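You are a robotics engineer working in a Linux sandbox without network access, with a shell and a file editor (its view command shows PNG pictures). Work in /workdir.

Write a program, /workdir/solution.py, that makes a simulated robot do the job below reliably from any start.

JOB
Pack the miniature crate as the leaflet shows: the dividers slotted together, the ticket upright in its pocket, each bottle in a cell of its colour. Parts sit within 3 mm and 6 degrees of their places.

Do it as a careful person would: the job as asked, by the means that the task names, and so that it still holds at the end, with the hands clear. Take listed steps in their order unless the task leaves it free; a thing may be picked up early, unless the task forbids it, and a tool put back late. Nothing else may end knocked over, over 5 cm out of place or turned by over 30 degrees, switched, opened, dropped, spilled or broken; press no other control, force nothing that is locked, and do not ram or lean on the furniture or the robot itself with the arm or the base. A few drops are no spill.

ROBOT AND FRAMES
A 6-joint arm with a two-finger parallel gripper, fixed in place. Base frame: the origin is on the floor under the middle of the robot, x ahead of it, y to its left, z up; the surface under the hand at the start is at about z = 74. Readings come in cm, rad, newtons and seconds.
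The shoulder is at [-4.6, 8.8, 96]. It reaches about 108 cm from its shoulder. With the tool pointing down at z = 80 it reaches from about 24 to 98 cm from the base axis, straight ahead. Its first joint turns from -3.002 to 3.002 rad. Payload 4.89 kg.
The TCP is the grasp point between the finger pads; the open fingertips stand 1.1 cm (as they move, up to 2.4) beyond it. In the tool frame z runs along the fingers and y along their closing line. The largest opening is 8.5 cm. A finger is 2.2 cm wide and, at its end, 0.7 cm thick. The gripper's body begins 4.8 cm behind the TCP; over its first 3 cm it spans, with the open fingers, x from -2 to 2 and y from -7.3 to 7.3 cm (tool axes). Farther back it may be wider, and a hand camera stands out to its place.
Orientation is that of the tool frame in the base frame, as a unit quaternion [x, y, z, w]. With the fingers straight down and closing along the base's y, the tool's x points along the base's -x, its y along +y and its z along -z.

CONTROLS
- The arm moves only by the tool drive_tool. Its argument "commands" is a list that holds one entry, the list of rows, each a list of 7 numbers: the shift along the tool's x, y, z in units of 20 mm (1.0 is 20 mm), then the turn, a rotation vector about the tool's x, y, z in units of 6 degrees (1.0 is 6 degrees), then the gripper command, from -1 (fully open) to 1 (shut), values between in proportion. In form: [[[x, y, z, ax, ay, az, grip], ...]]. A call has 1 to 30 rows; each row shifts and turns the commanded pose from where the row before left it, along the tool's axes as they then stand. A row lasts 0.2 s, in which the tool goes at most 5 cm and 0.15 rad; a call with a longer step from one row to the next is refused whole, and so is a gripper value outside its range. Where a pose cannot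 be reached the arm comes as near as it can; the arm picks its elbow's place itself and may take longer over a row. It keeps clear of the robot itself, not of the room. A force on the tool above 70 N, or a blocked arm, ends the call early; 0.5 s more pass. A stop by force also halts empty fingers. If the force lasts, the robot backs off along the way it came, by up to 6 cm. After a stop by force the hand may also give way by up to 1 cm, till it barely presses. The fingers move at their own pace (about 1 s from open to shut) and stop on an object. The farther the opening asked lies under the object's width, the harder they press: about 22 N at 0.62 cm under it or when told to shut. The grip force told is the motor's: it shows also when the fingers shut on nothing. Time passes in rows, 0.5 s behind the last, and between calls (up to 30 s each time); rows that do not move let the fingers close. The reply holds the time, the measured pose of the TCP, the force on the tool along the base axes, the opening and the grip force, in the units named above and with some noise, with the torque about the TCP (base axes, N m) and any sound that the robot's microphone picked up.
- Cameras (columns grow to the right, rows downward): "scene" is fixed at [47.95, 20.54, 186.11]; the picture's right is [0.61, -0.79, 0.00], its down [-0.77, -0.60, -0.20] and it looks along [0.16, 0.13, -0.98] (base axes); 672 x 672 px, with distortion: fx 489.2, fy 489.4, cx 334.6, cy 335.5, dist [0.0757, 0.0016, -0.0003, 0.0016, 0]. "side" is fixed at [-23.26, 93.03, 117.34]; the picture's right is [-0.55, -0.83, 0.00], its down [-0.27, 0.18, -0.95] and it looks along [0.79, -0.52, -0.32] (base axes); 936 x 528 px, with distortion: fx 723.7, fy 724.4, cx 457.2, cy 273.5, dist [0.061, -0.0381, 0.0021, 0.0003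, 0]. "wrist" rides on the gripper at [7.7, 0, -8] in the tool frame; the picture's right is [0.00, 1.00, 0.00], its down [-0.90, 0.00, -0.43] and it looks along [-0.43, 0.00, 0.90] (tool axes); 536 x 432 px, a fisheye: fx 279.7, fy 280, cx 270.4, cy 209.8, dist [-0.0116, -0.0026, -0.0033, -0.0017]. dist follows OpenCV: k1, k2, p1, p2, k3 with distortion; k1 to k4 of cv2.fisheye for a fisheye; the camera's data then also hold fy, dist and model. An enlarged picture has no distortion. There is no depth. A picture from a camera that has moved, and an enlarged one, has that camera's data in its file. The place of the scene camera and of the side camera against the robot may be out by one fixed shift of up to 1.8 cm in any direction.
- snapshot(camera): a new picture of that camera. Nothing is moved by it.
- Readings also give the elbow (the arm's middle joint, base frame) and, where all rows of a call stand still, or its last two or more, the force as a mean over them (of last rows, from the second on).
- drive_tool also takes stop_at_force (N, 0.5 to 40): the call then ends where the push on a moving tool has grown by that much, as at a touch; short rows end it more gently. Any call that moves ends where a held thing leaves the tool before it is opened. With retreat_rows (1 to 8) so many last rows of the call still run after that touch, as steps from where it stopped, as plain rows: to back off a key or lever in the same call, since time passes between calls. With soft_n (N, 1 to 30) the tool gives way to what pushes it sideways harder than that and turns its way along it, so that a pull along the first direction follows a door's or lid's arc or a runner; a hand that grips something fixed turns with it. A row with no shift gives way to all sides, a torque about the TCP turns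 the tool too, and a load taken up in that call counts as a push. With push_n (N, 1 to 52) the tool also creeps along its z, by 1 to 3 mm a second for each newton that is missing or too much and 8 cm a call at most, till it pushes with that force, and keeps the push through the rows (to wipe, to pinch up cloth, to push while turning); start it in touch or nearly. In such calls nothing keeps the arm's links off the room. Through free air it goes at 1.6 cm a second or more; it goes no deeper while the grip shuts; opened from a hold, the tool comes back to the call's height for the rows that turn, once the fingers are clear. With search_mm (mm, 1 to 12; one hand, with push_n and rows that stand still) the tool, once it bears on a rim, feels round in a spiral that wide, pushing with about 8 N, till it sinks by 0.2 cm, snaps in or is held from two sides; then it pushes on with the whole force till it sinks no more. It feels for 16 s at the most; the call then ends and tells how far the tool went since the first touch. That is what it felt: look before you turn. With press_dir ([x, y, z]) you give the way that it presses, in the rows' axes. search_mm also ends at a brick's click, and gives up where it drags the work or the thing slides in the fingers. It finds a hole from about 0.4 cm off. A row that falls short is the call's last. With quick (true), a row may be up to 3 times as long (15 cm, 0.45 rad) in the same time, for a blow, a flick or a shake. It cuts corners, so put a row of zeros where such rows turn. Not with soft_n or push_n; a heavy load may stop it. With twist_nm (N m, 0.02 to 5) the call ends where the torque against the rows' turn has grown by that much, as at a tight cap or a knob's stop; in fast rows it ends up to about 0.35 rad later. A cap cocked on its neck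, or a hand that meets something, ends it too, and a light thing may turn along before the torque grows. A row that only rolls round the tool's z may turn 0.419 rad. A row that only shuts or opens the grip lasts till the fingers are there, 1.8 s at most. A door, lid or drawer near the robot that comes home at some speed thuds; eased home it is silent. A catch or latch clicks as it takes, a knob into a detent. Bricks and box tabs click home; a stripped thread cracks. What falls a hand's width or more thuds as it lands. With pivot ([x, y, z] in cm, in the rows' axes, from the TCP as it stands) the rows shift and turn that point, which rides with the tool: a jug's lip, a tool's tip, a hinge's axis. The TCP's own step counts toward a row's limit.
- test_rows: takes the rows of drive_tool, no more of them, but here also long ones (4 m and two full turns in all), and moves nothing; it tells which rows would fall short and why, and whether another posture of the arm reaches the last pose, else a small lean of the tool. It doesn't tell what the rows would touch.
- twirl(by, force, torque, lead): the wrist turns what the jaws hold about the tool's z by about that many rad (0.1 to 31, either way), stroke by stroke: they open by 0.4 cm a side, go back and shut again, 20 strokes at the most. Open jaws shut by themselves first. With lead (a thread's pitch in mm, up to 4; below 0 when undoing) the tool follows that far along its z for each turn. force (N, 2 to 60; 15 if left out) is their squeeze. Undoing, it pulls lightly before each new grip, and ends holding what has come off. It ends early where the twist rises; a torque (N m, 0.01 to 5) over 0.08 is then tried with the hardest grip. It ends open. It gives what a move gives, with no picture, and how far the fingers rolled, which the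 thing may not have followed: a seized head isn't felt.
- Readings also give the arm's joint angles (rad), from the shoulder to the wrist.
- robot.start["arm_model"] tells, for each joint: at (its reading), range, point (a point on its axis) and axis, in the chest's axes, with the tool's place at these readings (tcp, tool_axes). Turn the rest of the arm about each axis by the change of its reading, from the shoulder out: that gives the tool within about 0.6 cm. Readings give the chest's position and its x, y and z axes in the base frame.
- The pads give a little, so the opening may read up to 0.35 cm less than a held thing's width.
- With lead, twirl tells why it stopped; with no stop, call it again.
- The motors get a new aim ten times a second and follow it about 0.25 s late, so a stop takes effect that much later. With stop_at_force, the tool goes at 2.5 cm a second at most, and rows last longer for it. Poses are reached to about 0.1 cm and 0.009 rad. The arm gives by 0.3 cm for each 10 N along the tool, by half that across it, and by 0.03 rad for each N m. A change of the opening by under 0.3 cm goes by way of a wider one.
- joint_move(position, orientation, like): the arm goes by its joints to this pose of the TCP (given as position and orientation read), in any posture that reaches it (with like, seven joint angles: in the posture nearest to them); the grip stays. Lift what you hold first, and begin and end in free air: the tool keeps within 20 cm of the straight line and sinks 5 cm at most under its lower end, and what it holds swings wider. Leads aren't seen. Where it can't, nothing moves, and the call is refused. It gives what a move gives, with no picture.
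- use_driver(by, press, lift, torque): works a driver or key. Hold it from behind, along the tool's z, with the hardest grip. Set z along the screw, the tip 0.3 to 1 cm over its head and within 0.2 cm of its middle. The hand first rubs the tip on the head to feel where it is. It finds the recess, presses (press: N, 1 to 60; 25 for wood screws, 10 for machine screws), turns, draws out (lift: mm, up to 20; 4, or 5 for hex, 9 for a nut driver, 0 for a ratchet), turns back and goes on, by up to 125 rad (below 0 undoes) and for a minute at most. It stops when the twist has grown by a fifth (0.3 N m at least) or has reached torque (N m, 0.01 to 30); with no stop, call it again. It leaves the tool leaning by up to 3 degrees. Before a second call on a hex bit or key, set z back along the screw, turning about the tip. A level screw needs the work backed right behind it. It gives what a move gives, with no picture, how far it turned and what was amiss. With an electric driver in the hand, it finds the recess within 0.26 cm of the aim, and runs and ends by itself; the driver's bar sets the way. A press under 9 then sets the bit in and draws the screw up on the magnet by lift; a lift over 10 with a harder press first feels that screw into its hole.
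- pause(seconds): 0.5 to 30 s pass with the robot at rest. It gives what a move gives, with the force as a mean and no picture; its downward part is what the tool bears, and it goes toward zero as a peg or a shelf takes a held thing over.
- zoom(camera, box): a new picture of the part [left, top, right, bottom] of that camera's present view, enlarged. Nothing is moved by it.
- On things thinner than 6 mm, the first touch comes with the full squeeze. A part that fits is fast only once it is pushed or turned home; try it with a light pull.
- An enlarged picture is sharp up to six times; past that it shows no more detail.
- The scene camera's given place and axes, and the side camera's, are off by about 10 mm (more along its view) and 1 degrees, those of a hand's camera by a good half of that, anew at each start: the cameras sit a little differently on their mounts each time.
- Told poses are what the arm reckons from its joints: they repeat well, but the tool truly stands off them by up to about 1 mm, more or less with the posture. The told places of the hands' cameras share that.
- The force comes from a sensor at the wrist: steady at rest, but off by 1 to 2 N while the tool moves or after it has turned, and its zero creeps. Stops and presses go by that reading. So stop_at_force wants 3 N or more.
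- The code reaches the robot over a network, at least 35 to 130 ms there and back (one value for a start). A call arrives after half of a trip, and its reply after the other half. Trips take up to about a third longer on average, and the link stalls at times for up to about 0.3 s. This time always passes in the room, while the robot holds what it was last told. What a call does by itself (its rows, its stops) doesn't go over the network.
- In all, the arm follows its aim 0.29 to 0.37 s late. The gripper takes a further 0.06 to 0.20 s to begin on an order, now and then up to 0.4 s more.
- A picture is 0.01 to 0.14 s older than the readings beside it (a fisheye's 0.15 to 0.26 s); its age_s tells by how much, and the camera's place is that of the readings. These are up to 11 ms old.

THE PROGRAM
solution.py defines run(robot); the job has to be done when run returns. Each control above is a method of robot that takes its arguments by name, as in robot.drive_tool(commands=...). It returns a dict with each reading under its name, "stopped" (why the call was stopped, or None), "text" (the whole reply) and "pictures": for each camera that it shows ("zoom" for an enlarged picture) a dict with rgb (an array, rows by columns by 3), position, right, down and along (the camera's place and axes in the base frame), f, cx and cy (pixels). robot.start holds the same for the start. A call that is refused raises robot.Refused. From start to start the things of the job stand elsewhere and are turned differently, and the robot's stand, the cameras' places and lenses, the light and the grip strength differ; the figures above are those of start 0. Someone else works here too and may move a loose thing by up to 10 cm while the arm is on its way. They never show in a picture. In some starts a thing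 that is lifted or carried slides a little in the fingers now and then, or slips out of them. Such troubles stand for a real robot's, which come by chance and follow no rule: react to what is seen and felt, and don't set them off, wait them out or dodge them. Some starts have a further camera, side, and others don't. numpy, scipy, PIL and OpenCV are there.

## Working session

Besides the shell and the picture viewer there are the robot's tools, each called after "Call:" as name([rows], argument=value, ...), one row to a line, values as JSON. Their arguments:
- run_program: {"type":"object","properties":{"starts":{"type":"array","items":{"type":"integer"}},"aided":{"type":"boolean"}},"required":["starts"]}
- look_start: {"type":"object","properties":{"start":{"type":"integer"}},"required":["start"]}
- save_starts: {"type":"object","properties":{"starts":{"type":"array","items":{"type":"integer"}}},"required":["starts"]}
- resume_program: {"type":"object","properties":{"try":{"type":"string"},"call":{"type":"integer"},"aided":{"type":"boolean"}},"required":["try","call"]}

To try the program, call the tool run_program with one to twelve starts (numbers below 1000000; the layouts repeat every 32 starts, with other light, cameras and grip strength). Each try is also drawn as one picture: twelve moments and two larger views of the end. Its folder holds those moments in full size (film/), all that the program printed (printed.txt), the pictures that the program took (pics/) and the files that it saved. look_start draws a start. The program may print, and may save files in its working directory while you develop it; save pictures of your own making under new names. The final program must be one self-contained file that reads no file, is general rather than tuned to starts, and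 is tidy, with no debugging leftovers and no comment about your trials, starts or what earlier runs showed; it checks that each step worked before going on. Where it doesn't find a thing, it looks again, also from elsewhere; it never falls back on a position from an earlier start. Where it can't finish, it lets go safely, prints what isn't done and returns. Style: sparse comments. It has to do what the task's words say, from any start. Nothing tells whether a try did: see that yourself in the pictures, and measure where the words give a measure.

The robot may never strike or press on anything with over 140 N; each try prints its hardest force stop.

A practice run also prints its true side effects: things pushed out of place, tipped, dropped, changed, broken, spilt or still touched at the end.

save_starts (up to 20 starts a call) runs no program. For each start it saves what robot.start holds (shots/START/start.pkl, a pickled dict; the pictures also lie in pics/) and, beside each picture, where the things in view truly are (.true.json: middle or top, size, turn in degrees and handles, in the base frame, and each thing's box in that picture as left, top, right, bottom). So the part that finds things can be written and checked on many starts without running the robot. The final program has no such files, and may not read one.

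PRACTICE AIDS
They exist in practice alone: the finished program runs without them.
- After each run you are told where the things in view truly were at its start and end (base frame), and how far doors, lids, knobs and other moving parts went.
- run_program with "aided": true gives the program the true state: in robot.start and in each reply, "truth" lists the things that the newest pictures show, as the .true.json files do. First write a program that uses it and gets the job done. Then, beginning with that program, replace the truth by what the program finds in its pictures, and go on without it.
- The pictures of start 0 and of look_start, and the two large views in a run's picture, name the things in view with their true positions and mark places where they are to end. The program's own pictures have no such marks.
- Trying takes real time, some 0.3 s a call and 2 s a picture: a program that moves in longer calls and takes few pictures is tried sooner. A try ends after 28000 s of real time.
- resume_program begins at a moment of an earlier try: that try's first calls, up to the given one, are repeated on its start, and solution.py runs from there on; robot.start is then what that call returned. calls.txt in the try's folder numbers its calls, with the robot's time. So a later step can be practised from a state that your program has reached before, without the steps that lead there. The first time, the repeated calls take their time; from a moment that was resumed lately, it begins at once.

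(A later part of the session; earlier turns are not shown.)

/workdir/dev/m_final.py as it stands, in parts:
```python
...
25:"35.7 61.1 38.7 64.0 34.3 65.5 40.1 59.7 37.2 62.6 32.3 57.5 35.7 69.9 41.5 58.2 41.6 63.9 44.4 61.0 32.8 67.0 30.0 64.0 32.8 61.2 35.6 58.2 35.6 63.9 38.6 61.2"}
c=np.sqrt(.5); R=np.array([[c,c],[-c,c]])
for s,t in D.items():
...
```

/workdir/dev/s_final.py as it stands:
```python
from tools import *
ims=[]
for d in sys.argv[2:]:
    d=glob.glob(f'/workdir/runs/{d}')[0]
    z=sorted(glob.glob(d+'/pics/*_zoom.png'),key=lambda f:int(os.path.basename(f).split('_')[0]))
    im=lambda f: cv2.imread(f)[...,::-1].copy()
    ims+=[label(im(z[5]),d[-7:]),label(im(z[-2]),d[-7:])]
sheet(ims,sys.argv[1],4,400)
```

Call:
run_program(starts=[55,200,61,204,50,202])

```text
start 55: the program ran to its end; ended at 672 s after 377 calls; force stops 0; side effects: none; picture: runs/056_start55/film.png
truly, at the start (base frame, cm): long divider middle [23.6, 78.5, 77.6], turned -37.0 degrees; long divider middle [26.0, 81.7, 77.6], turned -37.0 degrees; short divider middle [16.4, 68.9, 77.6], turned -37.0 degrees; short divider middle [18.8, 72.1, 77.6], turned -37.0 degrees; short divider middle [21.2, 75.3, 77.6], turned -37.0 degrees; batch ticket middle [14.1, 65.8, 77.9], turned -37.0 degrees; round red miniature middle [37.2, 41.3, 78.9], turned -102.0 degrees; round blue miniature middle [63.1, 59.7, 78.9], turned -8.0 degrees; round white miniature middle [63.2, 43.7, 78.9], turned -166.0 degrees; round red miniature middle [57.7, 33.2, 78.9], turned 147.0 degrees; round blue miniature middle [42.4, 35.8, 78.9], turned -91.0 degrees; round white miniature middle [85.1, 52.1, 78.9], turned -74.0 degrees; round red miniature middle [55.3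, 50.7, 78.9], turned -62.0 degrees; round blue miniature middle [69.1, 48.7, 78.9], turned 32.0 degrees; round white miniature middle [73.2, 37.1, 78.9], turned 177.0 degrees; round red miniature middle [65.4, 26.9, 78.9], turned -160.0 degrees
truly, at the end (base frame, cm): long divider middle [42.8, 61.2, 77.4], turned -45.0 degrees; long divider middle [45.7, 64.1, 77.4], turned -45.0 degrees; short divider middle [41.4, 65.5, 77.4], turned -135.0 degrees; short divider middle [47.2, 59.7, 77.4], turned -135.0 degrees; short divider middle [44.2, 62.6, 77.4], turned -135.0 degrees; batch ticket middle [39.4, 57.7, 78.7], turned -46.0 degrees; round red miniature middle [51.5, 61.1, 79.3], turned -102.0 degrees; round blue miniature middle [45.7, 66.9, 79.3], turned 7.0 degrees; round white miniature middle [48.6, 64.1, 79.3], turned -151.0 degrees; round red miniature middle [45.8, 61.1, 79.3], turned 176.0 degrees; round blue miniature middle [39.9, 66.9, 79.3], turned -121.0 degrees; round white miniature middle [45.7, 55.3, 79.3], turned -29.0 degrees; round red miniature middle [42.9, 69.9, 79.3], turned -47.0 degrees; round blue miniature middle [48.6, 58.3, 79.3], turned 47.0 degrees; round white miniature middle [36.9, 64.0, 79.3], turned -168.0 degrees; round red miniature middle [40.0, 61.1, 79.3], turned -145.0 degrees
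The crate is packed.

start 200: the program ran to its end; ended at 704 s after 400 calls; force stops 0; side effects: none; picture: runs/056_start200/film.png
truly, at the start (base frame, cm): long divider middle [28.5, 83.2, 77.6], turned -21.0 degrees; long divider middle [29.9, 86.9, 77.6], turned -21.0 degrees; short divider middle [24.2, 72.0, 77.6], turned -21.0 degrees; short divider middle [25.6, 75.7, 77.6], turned -21.0 degrees; short divider middle [27.1, 79.5, 77.6], turned -21.0 degrees; batch ticket middle [22.8, 68.4, 77.9], turned -21.0 degrees; round red miniature middle [68.2, 24.6, 78.9], turned 72.0 degrees; round blue miniature middle [73.5, 38.4, 78.9], turned 109.0 degrees; round white miniature middle [55.2, 40.3, 78.9], turned 0.0 degrees; round red miniature middle [43.2, 69.7, 78.9], turned -134.0 degrees; round blue miniature middle [42.7, 32.8, 78.9], turned -23.0 degrees; round white miniature middle [74.8, 50.8, 78.9], turned -9.0 degrees; round red miniature middle [61.3, 36.5, 78.9], turned -148.0 degrees; round blue miniature middle [46.4, 62.8, 78.9], turned 140.0 degrees; round white miniature middle [52.0, 48.4, 78.9], turned -18.0 degrees; round red miniature middle [67.2, 41.4, 78.9], turned -22.0 degrees
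truly, at the end (base frame, cm): long divider middle [35.7, 54.1, 77.4], turned -45.0 degrees; long divider middle [38.6, 57.0, 77.4], turned -45.0 degrees; short divider middle [34.3, 58.4, 77.4], turned 45.0 degrees; short divider middle [40.1, 52.7, 77.4], turned 45.0 degrees; short divider middle [37.1, 55.5, 77.4], turned -135.0 degrees; batch ticket middle [32.3, 50.7, 78.7], turned -45.0 degrees; round red miniature middle [33.0, 54.1, 79.3], turned 102.0 degrees; round blue miniature middle [35.8, 51.4, 79.3], turned 91.0 degrees; round white miniature middle [35.8, 57.1, 79.3], turned 15.0 degrees; round red miniature middle [35.8, 62.8, 79.3], turned -134.0 degrees; round blue miniature middle [41.5, 51.1, 79.3], turned -9.0 degrees; round white miniature middle [38.8, 48.3, 79.3], turned 51.0 degrees; round red miniature middle [44.5, 54.0, 79.3], turned -133.0 degrees; round blue miniature middle [38.6, 59.9, 79.3], turned 140.0 degrees; round white miniature middle [41.6, 57.1, 79.3], turned -3.0 degrees; round red miniature middle [38.7, 54.1, 79.3], turned 9.0 degrees
The crate is packed.

start 61: the program ran to its end; ended at 749 s after 444 calls; force stops 0; side effects: none; picture: runs/056_start61/film.png
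truly, at the start (base frame, cm): long divider middle [35.5, 76.8, 77.6], turned -49.0 degrees; long divider middle [38.5, 79.4, 77.6], turned -49.0 degrees; short divider middle [26.4, 69.0, 77.6], turned -49.0 degrees; short divider middle [29.4, 71.6, 77.6], turned -49.0 degrees; short divider middle [32.5, 74.2, 77.6], turned -49.0 degrees; batch ticket middle [23.4, 66.5, 77.9], turned -49.0 degrees; round red miniature middle [82.5, 28.6, 78.9], turned 162.0 degrees; round blue miniature middle [38.7, 53.9, 78.9], turned 114.0 degrees; round white miniature middle [69.8, 44.3, 78.9], turned 93.0 degrees; round red miniature middle [44.5, 44.9, 78.9], turned 62.0 degrees; round blue miniature middle [76.0, 31.0, 78.9], turned -73.0 degrees; round white miniature middle [69.1, 63.8, 78.9], turned -33.0 degrees; round red miniature middle [53.7, 40.4, 78.9], turned -105.0 degrees; round blue miniature middle [60.8, 42.4, 78.9], turned -105.0 degrees; round white miniature middle [83.5, 48.9, 78.9], turned 133.0 degrees; round red miniature middle [79.0, 38.8, 78.9], turned 162.0 degrees
truly, at the end (base frame, cm): long divider middle [53.4, 57.6, 77.4], turned -45.0 degrees; long divider middle [56.3, 60.5, 77.4], turned -45.0 degrees; short divider middle [52.0, 62.0, 77.4], turned -135.0 degrees; short divider middle [57.8, 56.1, 77.4], turned -135.0 degrees; short divider middle [54.8, 59.1, 77.4], turned -135.0 degrees; batch ticket middle [50.1, 54.3, 78.7], turned -45.0 degrees; round red miniature middle [50.6, 57.7, 79.3], turned -90.0 degrees; round blue miniature middle [56.3, 63.4, 79.3], turned 142.0 degrees; round white miniature middle [53.4, 60.6, 79.3], turned 109.0 degrees; round red miniature middle [53.3, 66.3, 79.3], turned 80.0 degrees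; round blue miniature middle [53.4, 54.8, 79.3], turned -39.0 degrees; round white miniature middle [59.3, 60.5, 79.3], turned -18.0 degrees; round red miniature middle [62.2, 57.6, 79.3], turned -90.0 degrees; round blue miniature middle [50.5, 63.4, 79.3], turned -105.0 degrees; round white miniature middle [56.3, 51.8, 79.3], turned 114.0 degrees; round red miniature middle [56.3, 57.7, 79.3], turned -168.0 degrees
Trying again: it slipped out of the fingers.
Trying again: it slipped out of the fingers.
The crate is packed.

start 204: the program ran to its end; ended at 697 s after 385 calls; force stops 0; side effects: none; picture: runs/056_start204/film.png
truly, at the start (base frame, cm): long divider middle [35.9, 83.2, 77.6], turned -19.0 degrees; long divider middle [37.2, 86.9, 77.6], turned -19.0 degrees; short divider middle [32.0, 71.8, 77.6], turned -19.0 degrees; short divider middle [33.3, 75.6, 77.6], turned -19.0 degrees; short divider middle [34.6, 79.4, 77.6], turned -19.0 degrees; batch ticket middle [30.7, 68.1, 77.9], turned -19.0 degrees; round red miniature middle [59.3, 71.1, 78.9], turned -128.0 degrees; round blue miniature middle [83.0, 51.2, 78.9], turned 67.0 degrees; round white miniature middle [84.8, 28.7, 78.9], turned 8.0 degrees; round red miniature middle [53.6, 35.0, 78.9], turned 155.0 degrees; round blue miniature middle [34.1, 54.0, 78.9], turned 19.0 degrees; round white miniature middle [65.3, 49.6, 78.9], turned -38.0 degrees; round red miniature middle [77.8, 32.2, 78.9], turned 109.0 degrees; round blue miniature middle [72.9, 37.0, 78.9], turned 177.0 degrees; round white miniature middle [51.5, 72.5, 78.9], turned -151.0 degrees; round red miniature middle [87.1, 43.2, 78.9], turned 117.0 degrees
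truly, at the end (base frame, cm): long divider middle [46.3, 57.6, 77.4], turned -45.0 degrees; long divider middle [49.1, 60.5, 77.4], turned -45.0 degrees; short divider middle [44.7, 61.9, 77.4], turned 45.0 degrees; short divider middle [50.6, 56.1, 77.4], turned 45.0 degrees; short divider middle [47.7, 59.0, 77.4], turned -135.0 degrees; batch ticket middle [42.8, 54.1, 78.7], turned -45.0 degrees; round red miniature middle [46.3, 66.2, 79.3], turned -129.0 degrees; round blue miniature middle [46.4, 54.8, 79.3], turned 67.0 degrees; round white miniature middle [49.2, 51.9, 79.3], turned 38.0 degrees; round red miniature middle [55.0, 57.5, 79.3], turned 170.0 degrees; round blue miniature middle [49.2, 63.4, 79.3], turned 19.0 degrees; round white miniature middle [46.2, 60.4, 79.3], turned -38.0 degrees; round red miniature middle [49.2, 57.6, 79.3], turned 140.0 degrees; round blue miniature middle [52.0, 54.6, 79.3], turned -153.0 degrees; round white miniature middle [52.0, 60.3, 79.3], turned -151.0 degrees; round red miniature middle [43.4, 57.5, 79.3], turned 162.0 degrees
The crate is packed.

start 50: the program ran to its end; ended at 824 s after 442 calls; force stops 0; side effects: none; picture: runs/056_start50/film.png
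truly, at the start (base frame, cm): long divider middle [29.4, 88.5, 77.6], turned -9.0 degrees; long divider middle [30.0, 92.4, 77.6], turned -9.0 degrees; short divider middle [27.6, 76.6, 77.6], turned -9.0 degrees; short divider middle [28.2, 80.6, 77.6], turned -9.0 degrees; short divider middle [28.8, 84.5, 77.6], turned -9.0 degrees; batch ticket middle [27.0, 72.8, 77.9], turned -9.0 degrees; round red miniature middle [69.3, 46.0, 78.9], turned 170.0 degrees; round blue miniature middle [63.2, 57.5, 78.9], turned -174.0 degrees; round white miniature middle [39.0, 41.8, 78.9], turned 36.0 degrees; round red miniature middle [72.3, 38.1, 78.9], turned -53.0 degrees; round blue miniature middle [55.1, 42.7, 78.9], turned -76.0 degrees; round white miniature middle [86.7, 39.8, 78.9], turned 145.0 degrees; round red miniature middle [32.2, 39.3, 78.9], turned 70.0 degrees; round blue miniature middle [77.7, 28.5, 78.9], turned -144.0 degrees; round white miniature middle [79.2, 47.0, 78.9], turned 44.0 degrees; round red miniature middle [48.7, 20.2, 78.9], turned 48.0 degrees
truly, at the end (base frame, cm): long divider middle [39.3, 57.6, 77.4], turned -45.0 degrees; long divider middle [42.2, 60.5, 77.4], turned -45.0 degrees; short divider middle [37.8, 61.9, 77.4], turned 45.0 degrees; short divider middle [43.6, 56.2, 77.4], turned 45.0 degrees; short divider middle [40.8, 59.1, 77.4], turned 45.0 degrees; batch ticket middle [35.9, 54.2, 78.7], turned -43.0 degrees; round red miniature middle [48.0, 57.5, 79.3], turned -175.0 degrees; round blue miniature middle [36.3, 63.3, 79.3], turned -114.0 degrees; round white miniature middle [33.4, 60.6, 79.3], turned 61.0 degrees; round red miniature middle [42.1, 57.7, 79.3], turned -23.0 degrees; round blue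 miniature middle [42.2, 63.5, 79.3], turned -61.0 degrees; round white miniature middle [42.2, 51.8, 79.3], turned 132.0 degrees; round red miniature middle [39.3, 66.4, 79.3], turned 86.0 degrees; round blue miniature middle [39.2, 54.6, 79.3], turned -144.0 degrees; round white miniature middle [39.2, 60.5, 79.3], turned 75.0 degrees; round red miniature middle [36.3, 57.5, 79.3], turned 76.0 degrees
Trying again: it slipped out of the fingers.
Trying again: it slipped out of the fingers.
The crate is packed.

start 202: the program ran to its end; ended at 689 s after 382 calls; force stops 0; side effects: none; picture: runs/056_start202/film.png
truly, at the start (base frame, cm): long divider middle [38.9, 79.6, 77.6], turned -40.0 degrees; long divider middle [41.5, 82.6, 77.6], turned -40.0 degrees; short divider middle [31.2, 70.4, 77.6], turned -40.0 degrees; short divider middle [33.8, 73.5, 77.6], turned -40.0 degrees; short divider middle [36.4, 76.5, 77.6], turned -40.0 degrees; batch ticket middle [28.6, 67.5, 77.9], turned -40.0 degrees; round red miniature middle [87.9, 30.2, 78.9], turned 49.0 degrees; round blue miniature middle [84.4, 39.8, 78.9], turned 54.0 degrees; round white miniature middle [68.5, 44.3, 78.9], turned 26.0 degrees; round red miniature middle [42.7, 47.5, 78.9], turned 73.0 degrees; round blue miniature middle [71.7, 49.4, 78.9], turned 142.0 degrees; round white miniature middle [78.7, 42.6, 78.9], turned 7.0 degrees; round red miniature middle [70.0, 35.2, 78.9], turned 115.0 degrees; round blue miniature middle [80.4, 21.5, 78.9], turned -12.0 degrees; round white miniature middle [71.0, 59.4, 78.9], turned -176.0 degrees; round red miniature middle [62.2, 66.0, 78.9], turned 88.0 degrees
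truly, at the end (base frame, cm): long divider middle [49.9, 54.0, 77.4], turned -45.0 degrees; long divider middle [52.8, 56.9, 77.4], turned -45.0 degrees; short divider middle [48.5, 58.3, 77.4], turned -135.0 degrees; short divider middle [54.2, 52.5, 77.4], turned -135.0 degrees; short divider middle [51.4, 55.5, 77.4], turned -135.0 degrees; batch ticket middle [46.5, 50.6, 78.7], turned -46.0 degrees; round red miniature middle [47.0, 54.0, 79.3], turned 49.0 degrees; round blue miniature middle [55.8, 51.2, 79.3], turned 69.0 degrees; round white miniature middle [49.9, 56.9, 79.3], turned 56.0 degrees; round red miniature middle [50.0, 62.7, 79.3], turned 73.0 degrees; round blue miniature middle [47.0, 59.8, 79.3], turned 113.0 degrees; round white miniature middle [52.8, 48.1, 79.3], turned -23.0 degrees; round red miniature middle [52.9, 54.0, 79.3], turned 144.0 degrees; round blue miniature middle [49.9, 51.0, 79.3], turned 18.0 degrees; round white miniature middle [44.1, 56.9, 79.3], turned 169.0 degrees; round red miniature middle [58.6, 54.0, 79.3], turned 88.0 degrees
The crate is packed.
```

```bash
cd /workdir/dev; python3 - <<'E'
s=open('m_final.py').read()
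i=s.index('D={'); j=s.index('c=np.sqrt')
D='''D={
90:"50.0 61.1 52.8 64.1 48.5 65.5 54.3 59.7 51.4 62.7 46.5 57.7 52.9 61.1 47.0 67.0 50.0 64.1 47.1 61.2 53.0 66.9 52.9 55.3 58.7 61.2 50.0 58.2 55.8 64.2 50.0 69.8",
49:"35.7 61.1 38.6 64.0 34.3 65.5 40.0 59.7 37.2 62.6 32.3 57.7 44.4 61.0 35.6 58.2 38.6 55.2 32.8 61.1 41.6 58.2 29.9 63.9 35.8 69.9 32.9 66.9 41.6 64.0 38.6 61.1",
193:"42.7 54.0 45.7 56.9 41.3 58.4 47.1 52.5 44.2 55.5 39.3 50.5 39.8 54.1 45.7 59.9 48.6 56.9 51.4 54.0 48.7 51.1 42.9 56.9 42.8 62.7 42.7 51.1 45.7 48.1 45.7 53.9",
54:"46.3 50.4 49.2 53.3 44.8 54.8 50.7 49.0 47.7 51.9 42.9 47.0 43.4 50.4 43.3 56.2 49.2 44.7 46.2 59.1 52.2 47.6 46.2 53.4 49.1 50.5 46.3 47.5 40.4 53.2 55.0 50.5",
199:"42.8 46.9 45.7 49.8 41.3 51.3 47.1 45.5 44.2 48.3 39.4 43.5 45.7 46.9 45.7 52.7 37.1 49.9 42.8 55.7 39.9 52.8 42.9 49.8 39.8 46.9 48.7 44.0 48.7 49.9 51.5 47.0",
63:"53.4 50.5 56.3 53.4 52.0 54.9 57.8 49.1 54.9 52.0 50.0 47.1 56.3 50.4 56.3 56.3 56.2 44.6 62.2 50.5 53.4 47.5 47.6 53.5 53.3 59.2 50.6 56.2 59.1 53.4 50.6 50.5",
55:"42.8 61.2 45.7 64.1 41.4 65.5 47.2 59.7 44.2 62.6 39.4 57.7 51.5 61.1 45.7 66.9 48.6 64.1 45.8 61.1 39.9 66.9 45.7 55.3 42.9 69.9 48.6 58.3 36.9 64.0 40.0 61.1",
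200:"35.7 54.1 38.6 57.0 34.3 58.4 40.1 52.7 37.1 55.5 32.3 50.7 33.0 54.1 35.8 51.4 35.8 57.1 35.8 62.8 41.5 51.1 38.8 48.3 44.5 54.0 38.6 59.9 41.6 57.1 38.7 54.1",
61:"53.4 57.6 56.3 60.5 52.0 62.0 57.8 56.1 54.8 59.1 50.1 54.3 50.6 57.7 56.3 63.4 53.4 60.6 53.3 66.3 53.4 54.8 59.3 60.5 62.2 57.6 50.5 63.4 56.3 51.8 56.3 57.7",
204:"46.3 57.6 49.1 60.5 44.7 61.9 50.6 56.1 47.7 59.0 42.8 54.1 46.3 66.2 46.4 54.8 49.2 51.9 55.0 57.5 49.2 63.4 46.2 60.4 49.2 57.6 52.0 54.6 52.0 60.3 43.4 57.5",
50:"39.3 57.6 42.2 60.5 37.8 61.9 43.6 56.2 40.8 59.1 35.9 54.2 48.0 57.5 36.3 63.3 33.4 60.6 42.1 57.7 42.2 63.5 42.2 51.8 39.3 66.4 39.2 54.6 39.2 60.5 36.3 57.5",
202:"49.9 54.0 52.8 56.9 48.5 58.3 54.2 52.5 51.4 55.5 46.5 50.6 47.0 54.0 55.8 51.2 49.9 56.9 50.0 62.7 47.0 59.8 52.8 48.1 52.9 54.0 49.9 51.0 44.1 56.9 58.6 54.0"}
'''
open('m_final3.py','w').write(s[:i]+D+s[j:])
E
python3 m_final3.py; python3 s_final.py endF 055_start90 055_start49 055_start193 055_start54 055_start199 055_start63;  python3 s_final.py endG 056_start55 056_start200 056_start61 056_start204 056_start50 056_start202; cd ../runs; for d in 055_* 056_*; do echo $d $(head -26 $d/calls.txt | awk '{printf "%s", substr($4,1,1)}') slips $(grep -c slipped $d/printed.txt) $(md5sum < $d/solution.py | cut -c1-8); done; md5sum ../solution.py
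```

```text
90 dividers 0.9 mm, ticket 0.5 mm, bottles 1.7 mm RBWR BWR. .RBW
49 dividers 0.6 mm, ticket 0.2 mm, bottles 1.3 mm R.WR B.RB WRBW
193 dividers 0.6 mm, ticket 0.8 mm, bottles 1.5 mm RBWR .WRB .RBW
54 dividers 0.6 mm, ticket 0.4 mm, bottles 1.6 mm R..R BWRB WRBW
199 dividers 0.6 mm, ticket 0.6 mm, bottles 1.6 mm RBWR BWRB WR..
63 dividers 0.4 mm, ticket 0.0 mm, bottles 1.9 mm RBWR B.R. WRBW
55 dividers 0.6 mm, ticket 0.5 mm, bottles 1.3 mm RBWR B.RB WR.W
200 dividers 0.7 mm, ticket 0.4 mm, bottles 2.3 mm RBWR .WRB .RBW
61 dividers 0.7 mm, ticket 1.7 mm, bottles 1.3 mm RBWR BWR. .RBW
204 dividers 0.8 mm, ticket 0.4 mm, bottles 2.1 mm RBWR .WRB .RBW
50 dividers 0.7 mm, ticket 0.4 mm, bottles 1.4 mm RB.R BWR. WRBW
202 dividers 0.7 mm, ticket 0.4 mm, bottles 1.4 mm R..R BWRB WRBW
055_start193 sdsdzdzdzdzdzdszzsdzzdzddd slips 1 cc2048d9
055_start199 sdsdzdzdzdzdzdszzsdzzdzddd slips 1 cc2048d9
055_start49 sdsdzdzdzdzdzdszzsdzzsdsdz slips 1 cc2048d9
055_start54 sdsdzdzdzdzdzdszzsdzzdzddd slips 1 cc2048d9
055_start63 sdsdzdzdzdzdzdszzsdzzdzddd slips 0 cc2048d9
055_start90 sdsdzdzdzdzdzdszzsdzzdzddd slips 1 cc2048d9
056_start200 sdsdzdzdzdzdzdszzsdzzsdsdz slips 0 cc2048d9
056_start202 sdsdsdzdzdzdzdzdszzsdzzsds slips 0 cc2048d9
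056_start204 sdsdzdzdzdzdzdszzsdzzsdsdz slips 0 cc2048d9
056_start50 sdsdzdzdzdzdzdszzsdzzdzddd slips 2 cc2048d9
056_start55 sdsdzdzdzdzdzdszzsdzzdzddd slips 0 cc2048d9
056_start61 sdsdzdzdzdzdzdszzsdzzdzddd slips 2 cc2048d9
cc2048d993c0fcedc7b03b06993903aa  ../solution.py
```

View /workdir/v/endF.png

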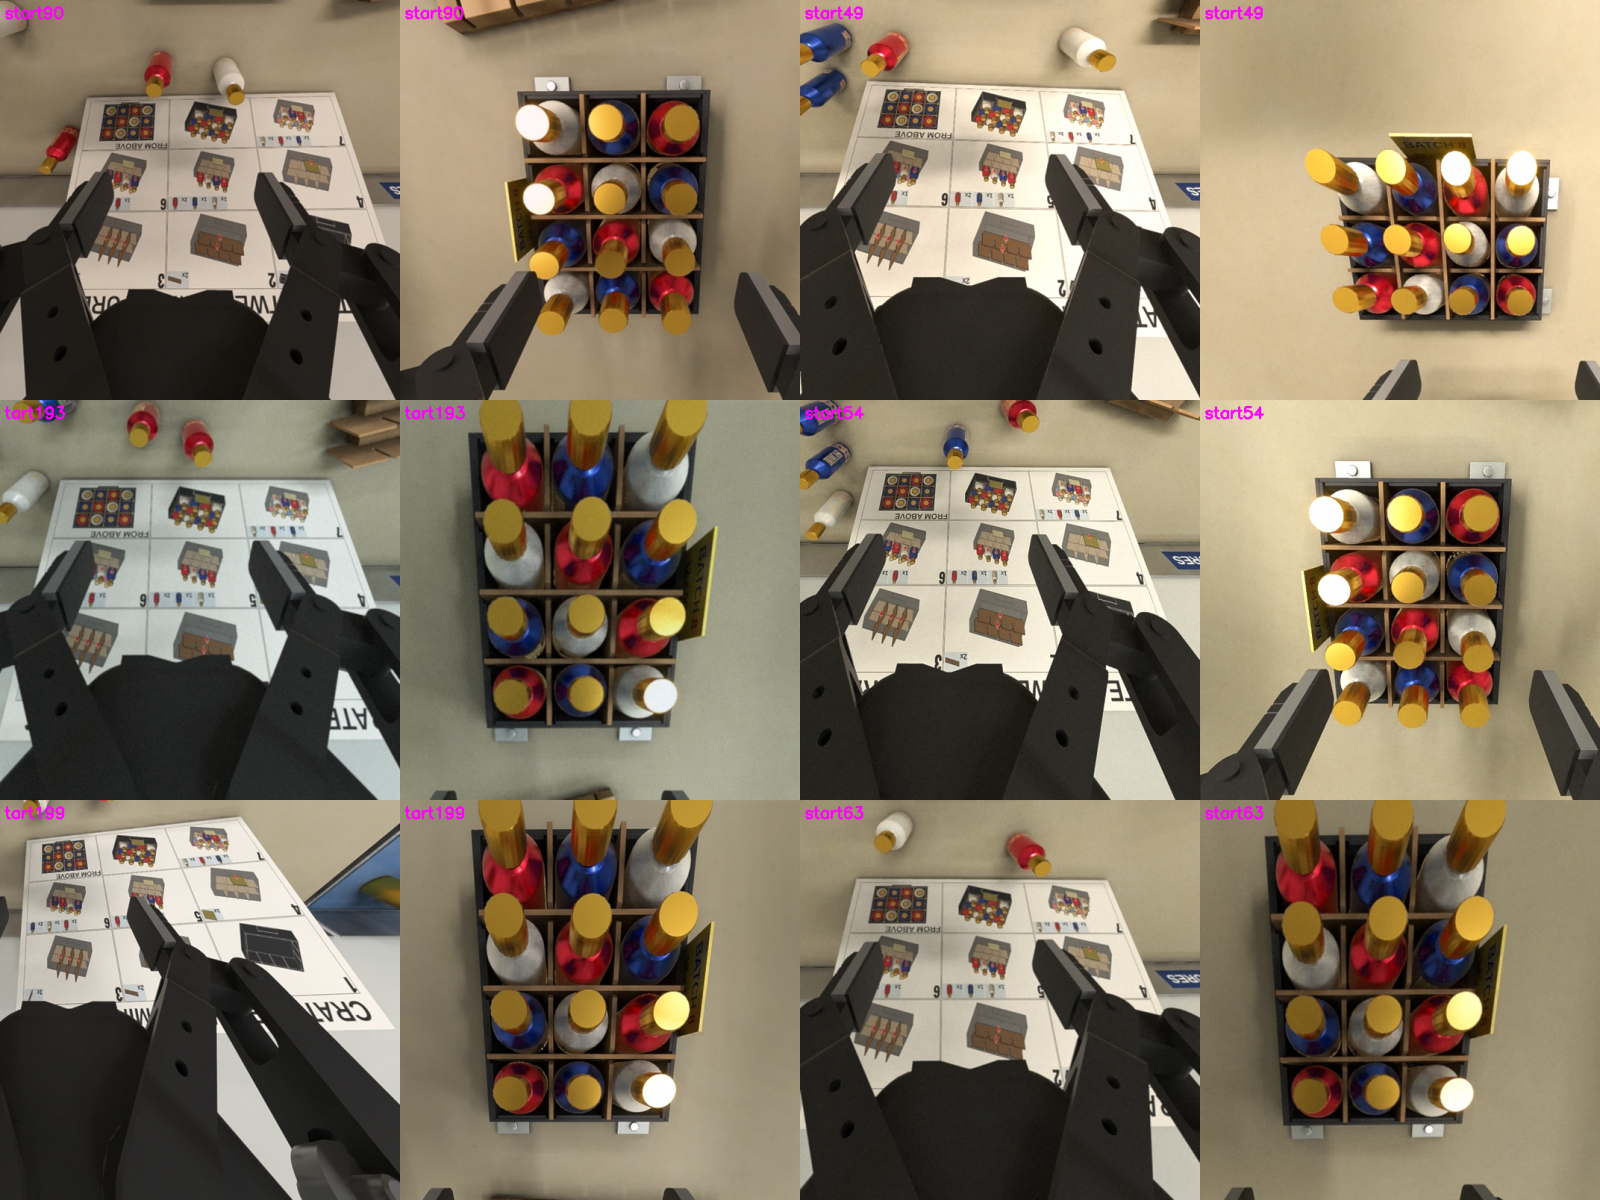

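View /workdir/v/endG.png

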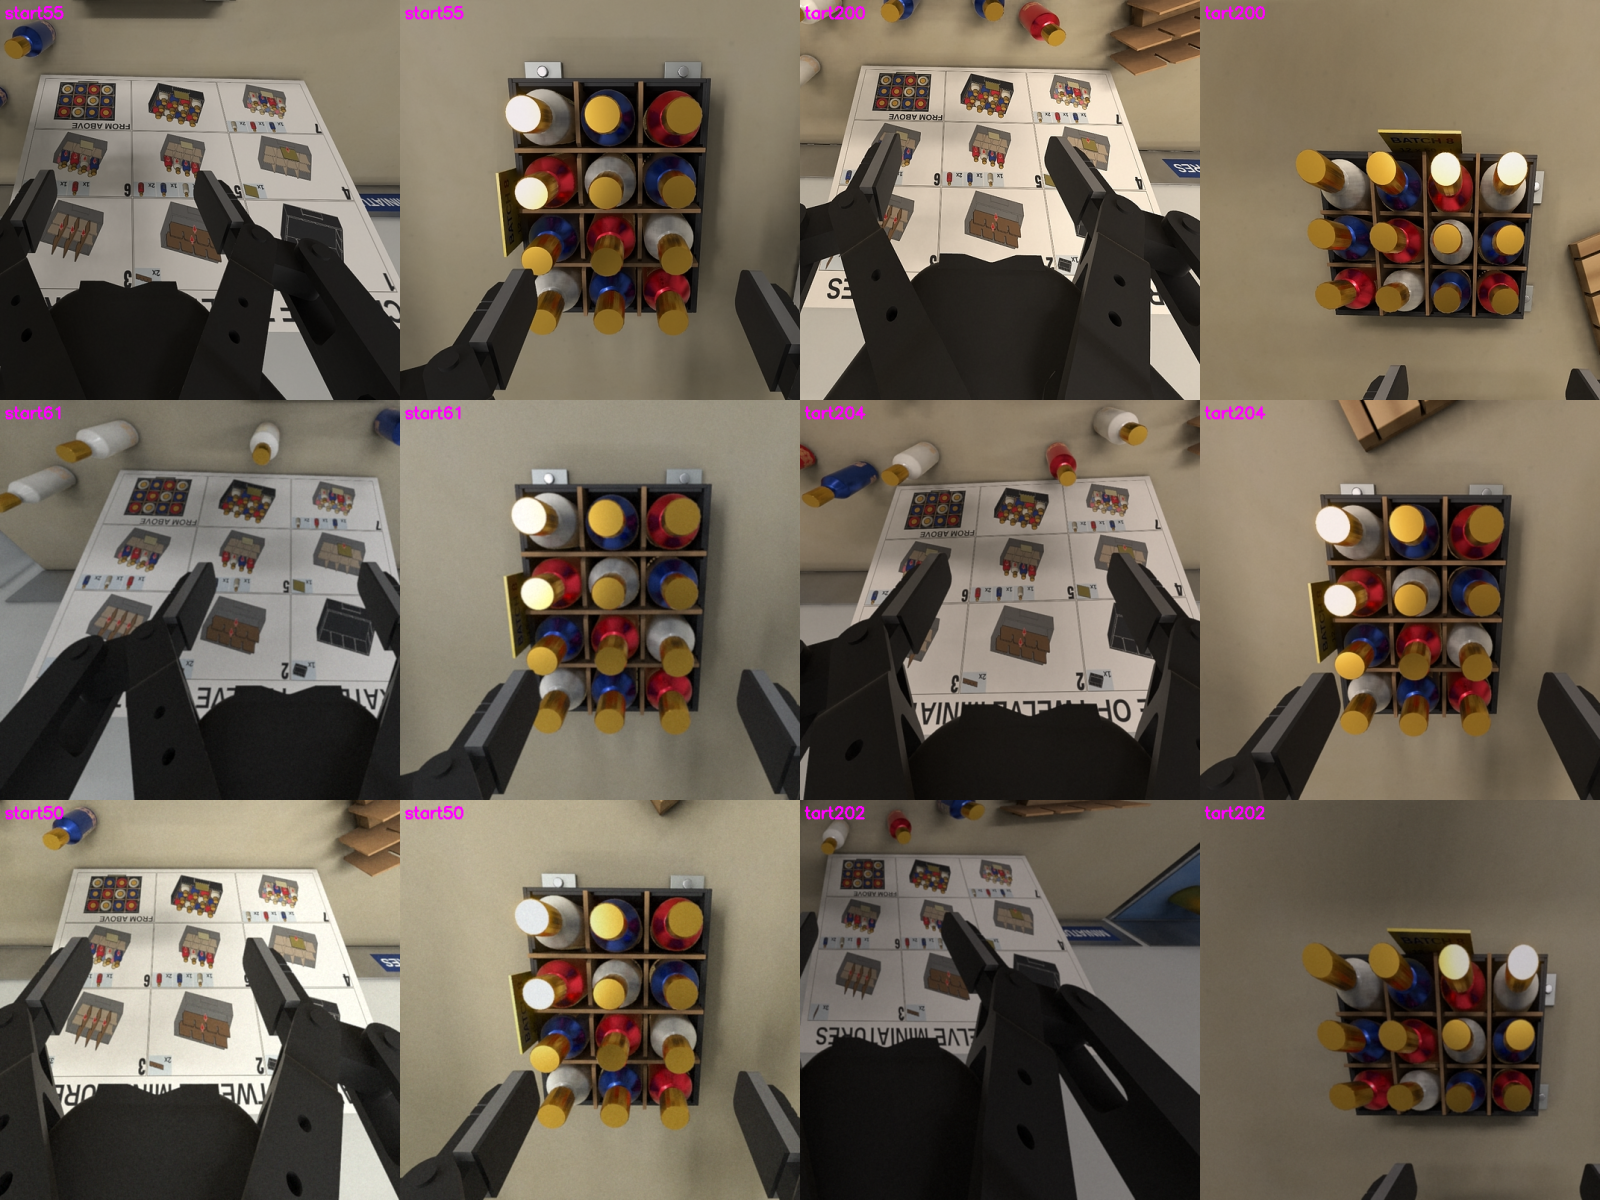

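```bash
cd /workdir && md5sum solution.py v/final_3.py && wc -l solution.py && python3 -c "import ast;ast.parse(open('solution.py').read());print('parses')" && echo '--- file access / aids / debugging words:' && grep -nE "open\(|pickle|imread|imwrite|\.save\(|np\.load|truth|DEBUG|debug|TODO|start [0-9]+|trial" solution.py; echo '--- imports:'; grep -nE "^(import|from) " solution.py; echo '--- comments:'; grep -nE "#" solution.py | head -60
```

```text
cc2048d993c0fcedc7b03b06993903aa  solution.py
cc2048d993c0fcedc7b03b06993903aa  v/final_3.py
1881 solution.py
parses
--- file access / aids / debugging words:
447:    trials = hue[::len(hue) // 300 + 1]
448:    alike = np.linalg.norm(hue[None] - trials[:, None], axis=2) < 0.02
786:        trials = x + step * random.normal(size=(40, count, 6)) * [1, 1, 0.7, 0.15, 0.08, 0.25]
787:        trials[0] = x
788:        x = trials[score(trials.reshape(-1, 6)).reshape(40, count).argmax(0), np.arange(count)]
882:        trials = [Pose(foot)]
885:        if (judge_bottle(view, trials[0])[0] < 0.75 and view.sees(ring).all()
887:            trials += [lying(cap[0], yaw) for yaw in np.arange(36) * np.pi / 18]
888:        (score, colour), pose = max(((judge_bottle(view, pose), pose) for pose in trials), key=lambda t: t[0][0])
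908:            trials = [Pose(cap, rot(yaw * UP) @ rot([0, tilt, 0])) * Pose(-CAP.mean(0)) for yaw in span(0, 6.2, 0.15)]
909:            rough = max(trials, key=lambda pose: gain(paint, pose(body)).mean())
--- imports:
5:import contextlib
6:import copy
7:import itertools
9:import cv2
10:import numpy as np
11:from scipy.spatial.distance import cdist
12:from scipy.spatial.transform import Rotation
--- comments:
320:# Shapes. Convex pieces are given by their corners, obstacles by points on their skin.
365:# The crate's origin is on the table under its middle; its pocket is on the -y side.
377:# The rack's slots run along its x; the first holds the ticket.
382:# A bottle's origin is the middle of its foot.
391:# The leaflet's origin is the middle of the discs in its view from above; it leans back towards +y.
429:# Seeing
431:# Mixes of red, green and blue (each over the table's) that are high on one material and zero on the table.
477:            # The crate is told from its shadow by its hue, and from pale metal by its darkness.
918:# Looking about, and moving among what has been seen
1158:# Handling
```

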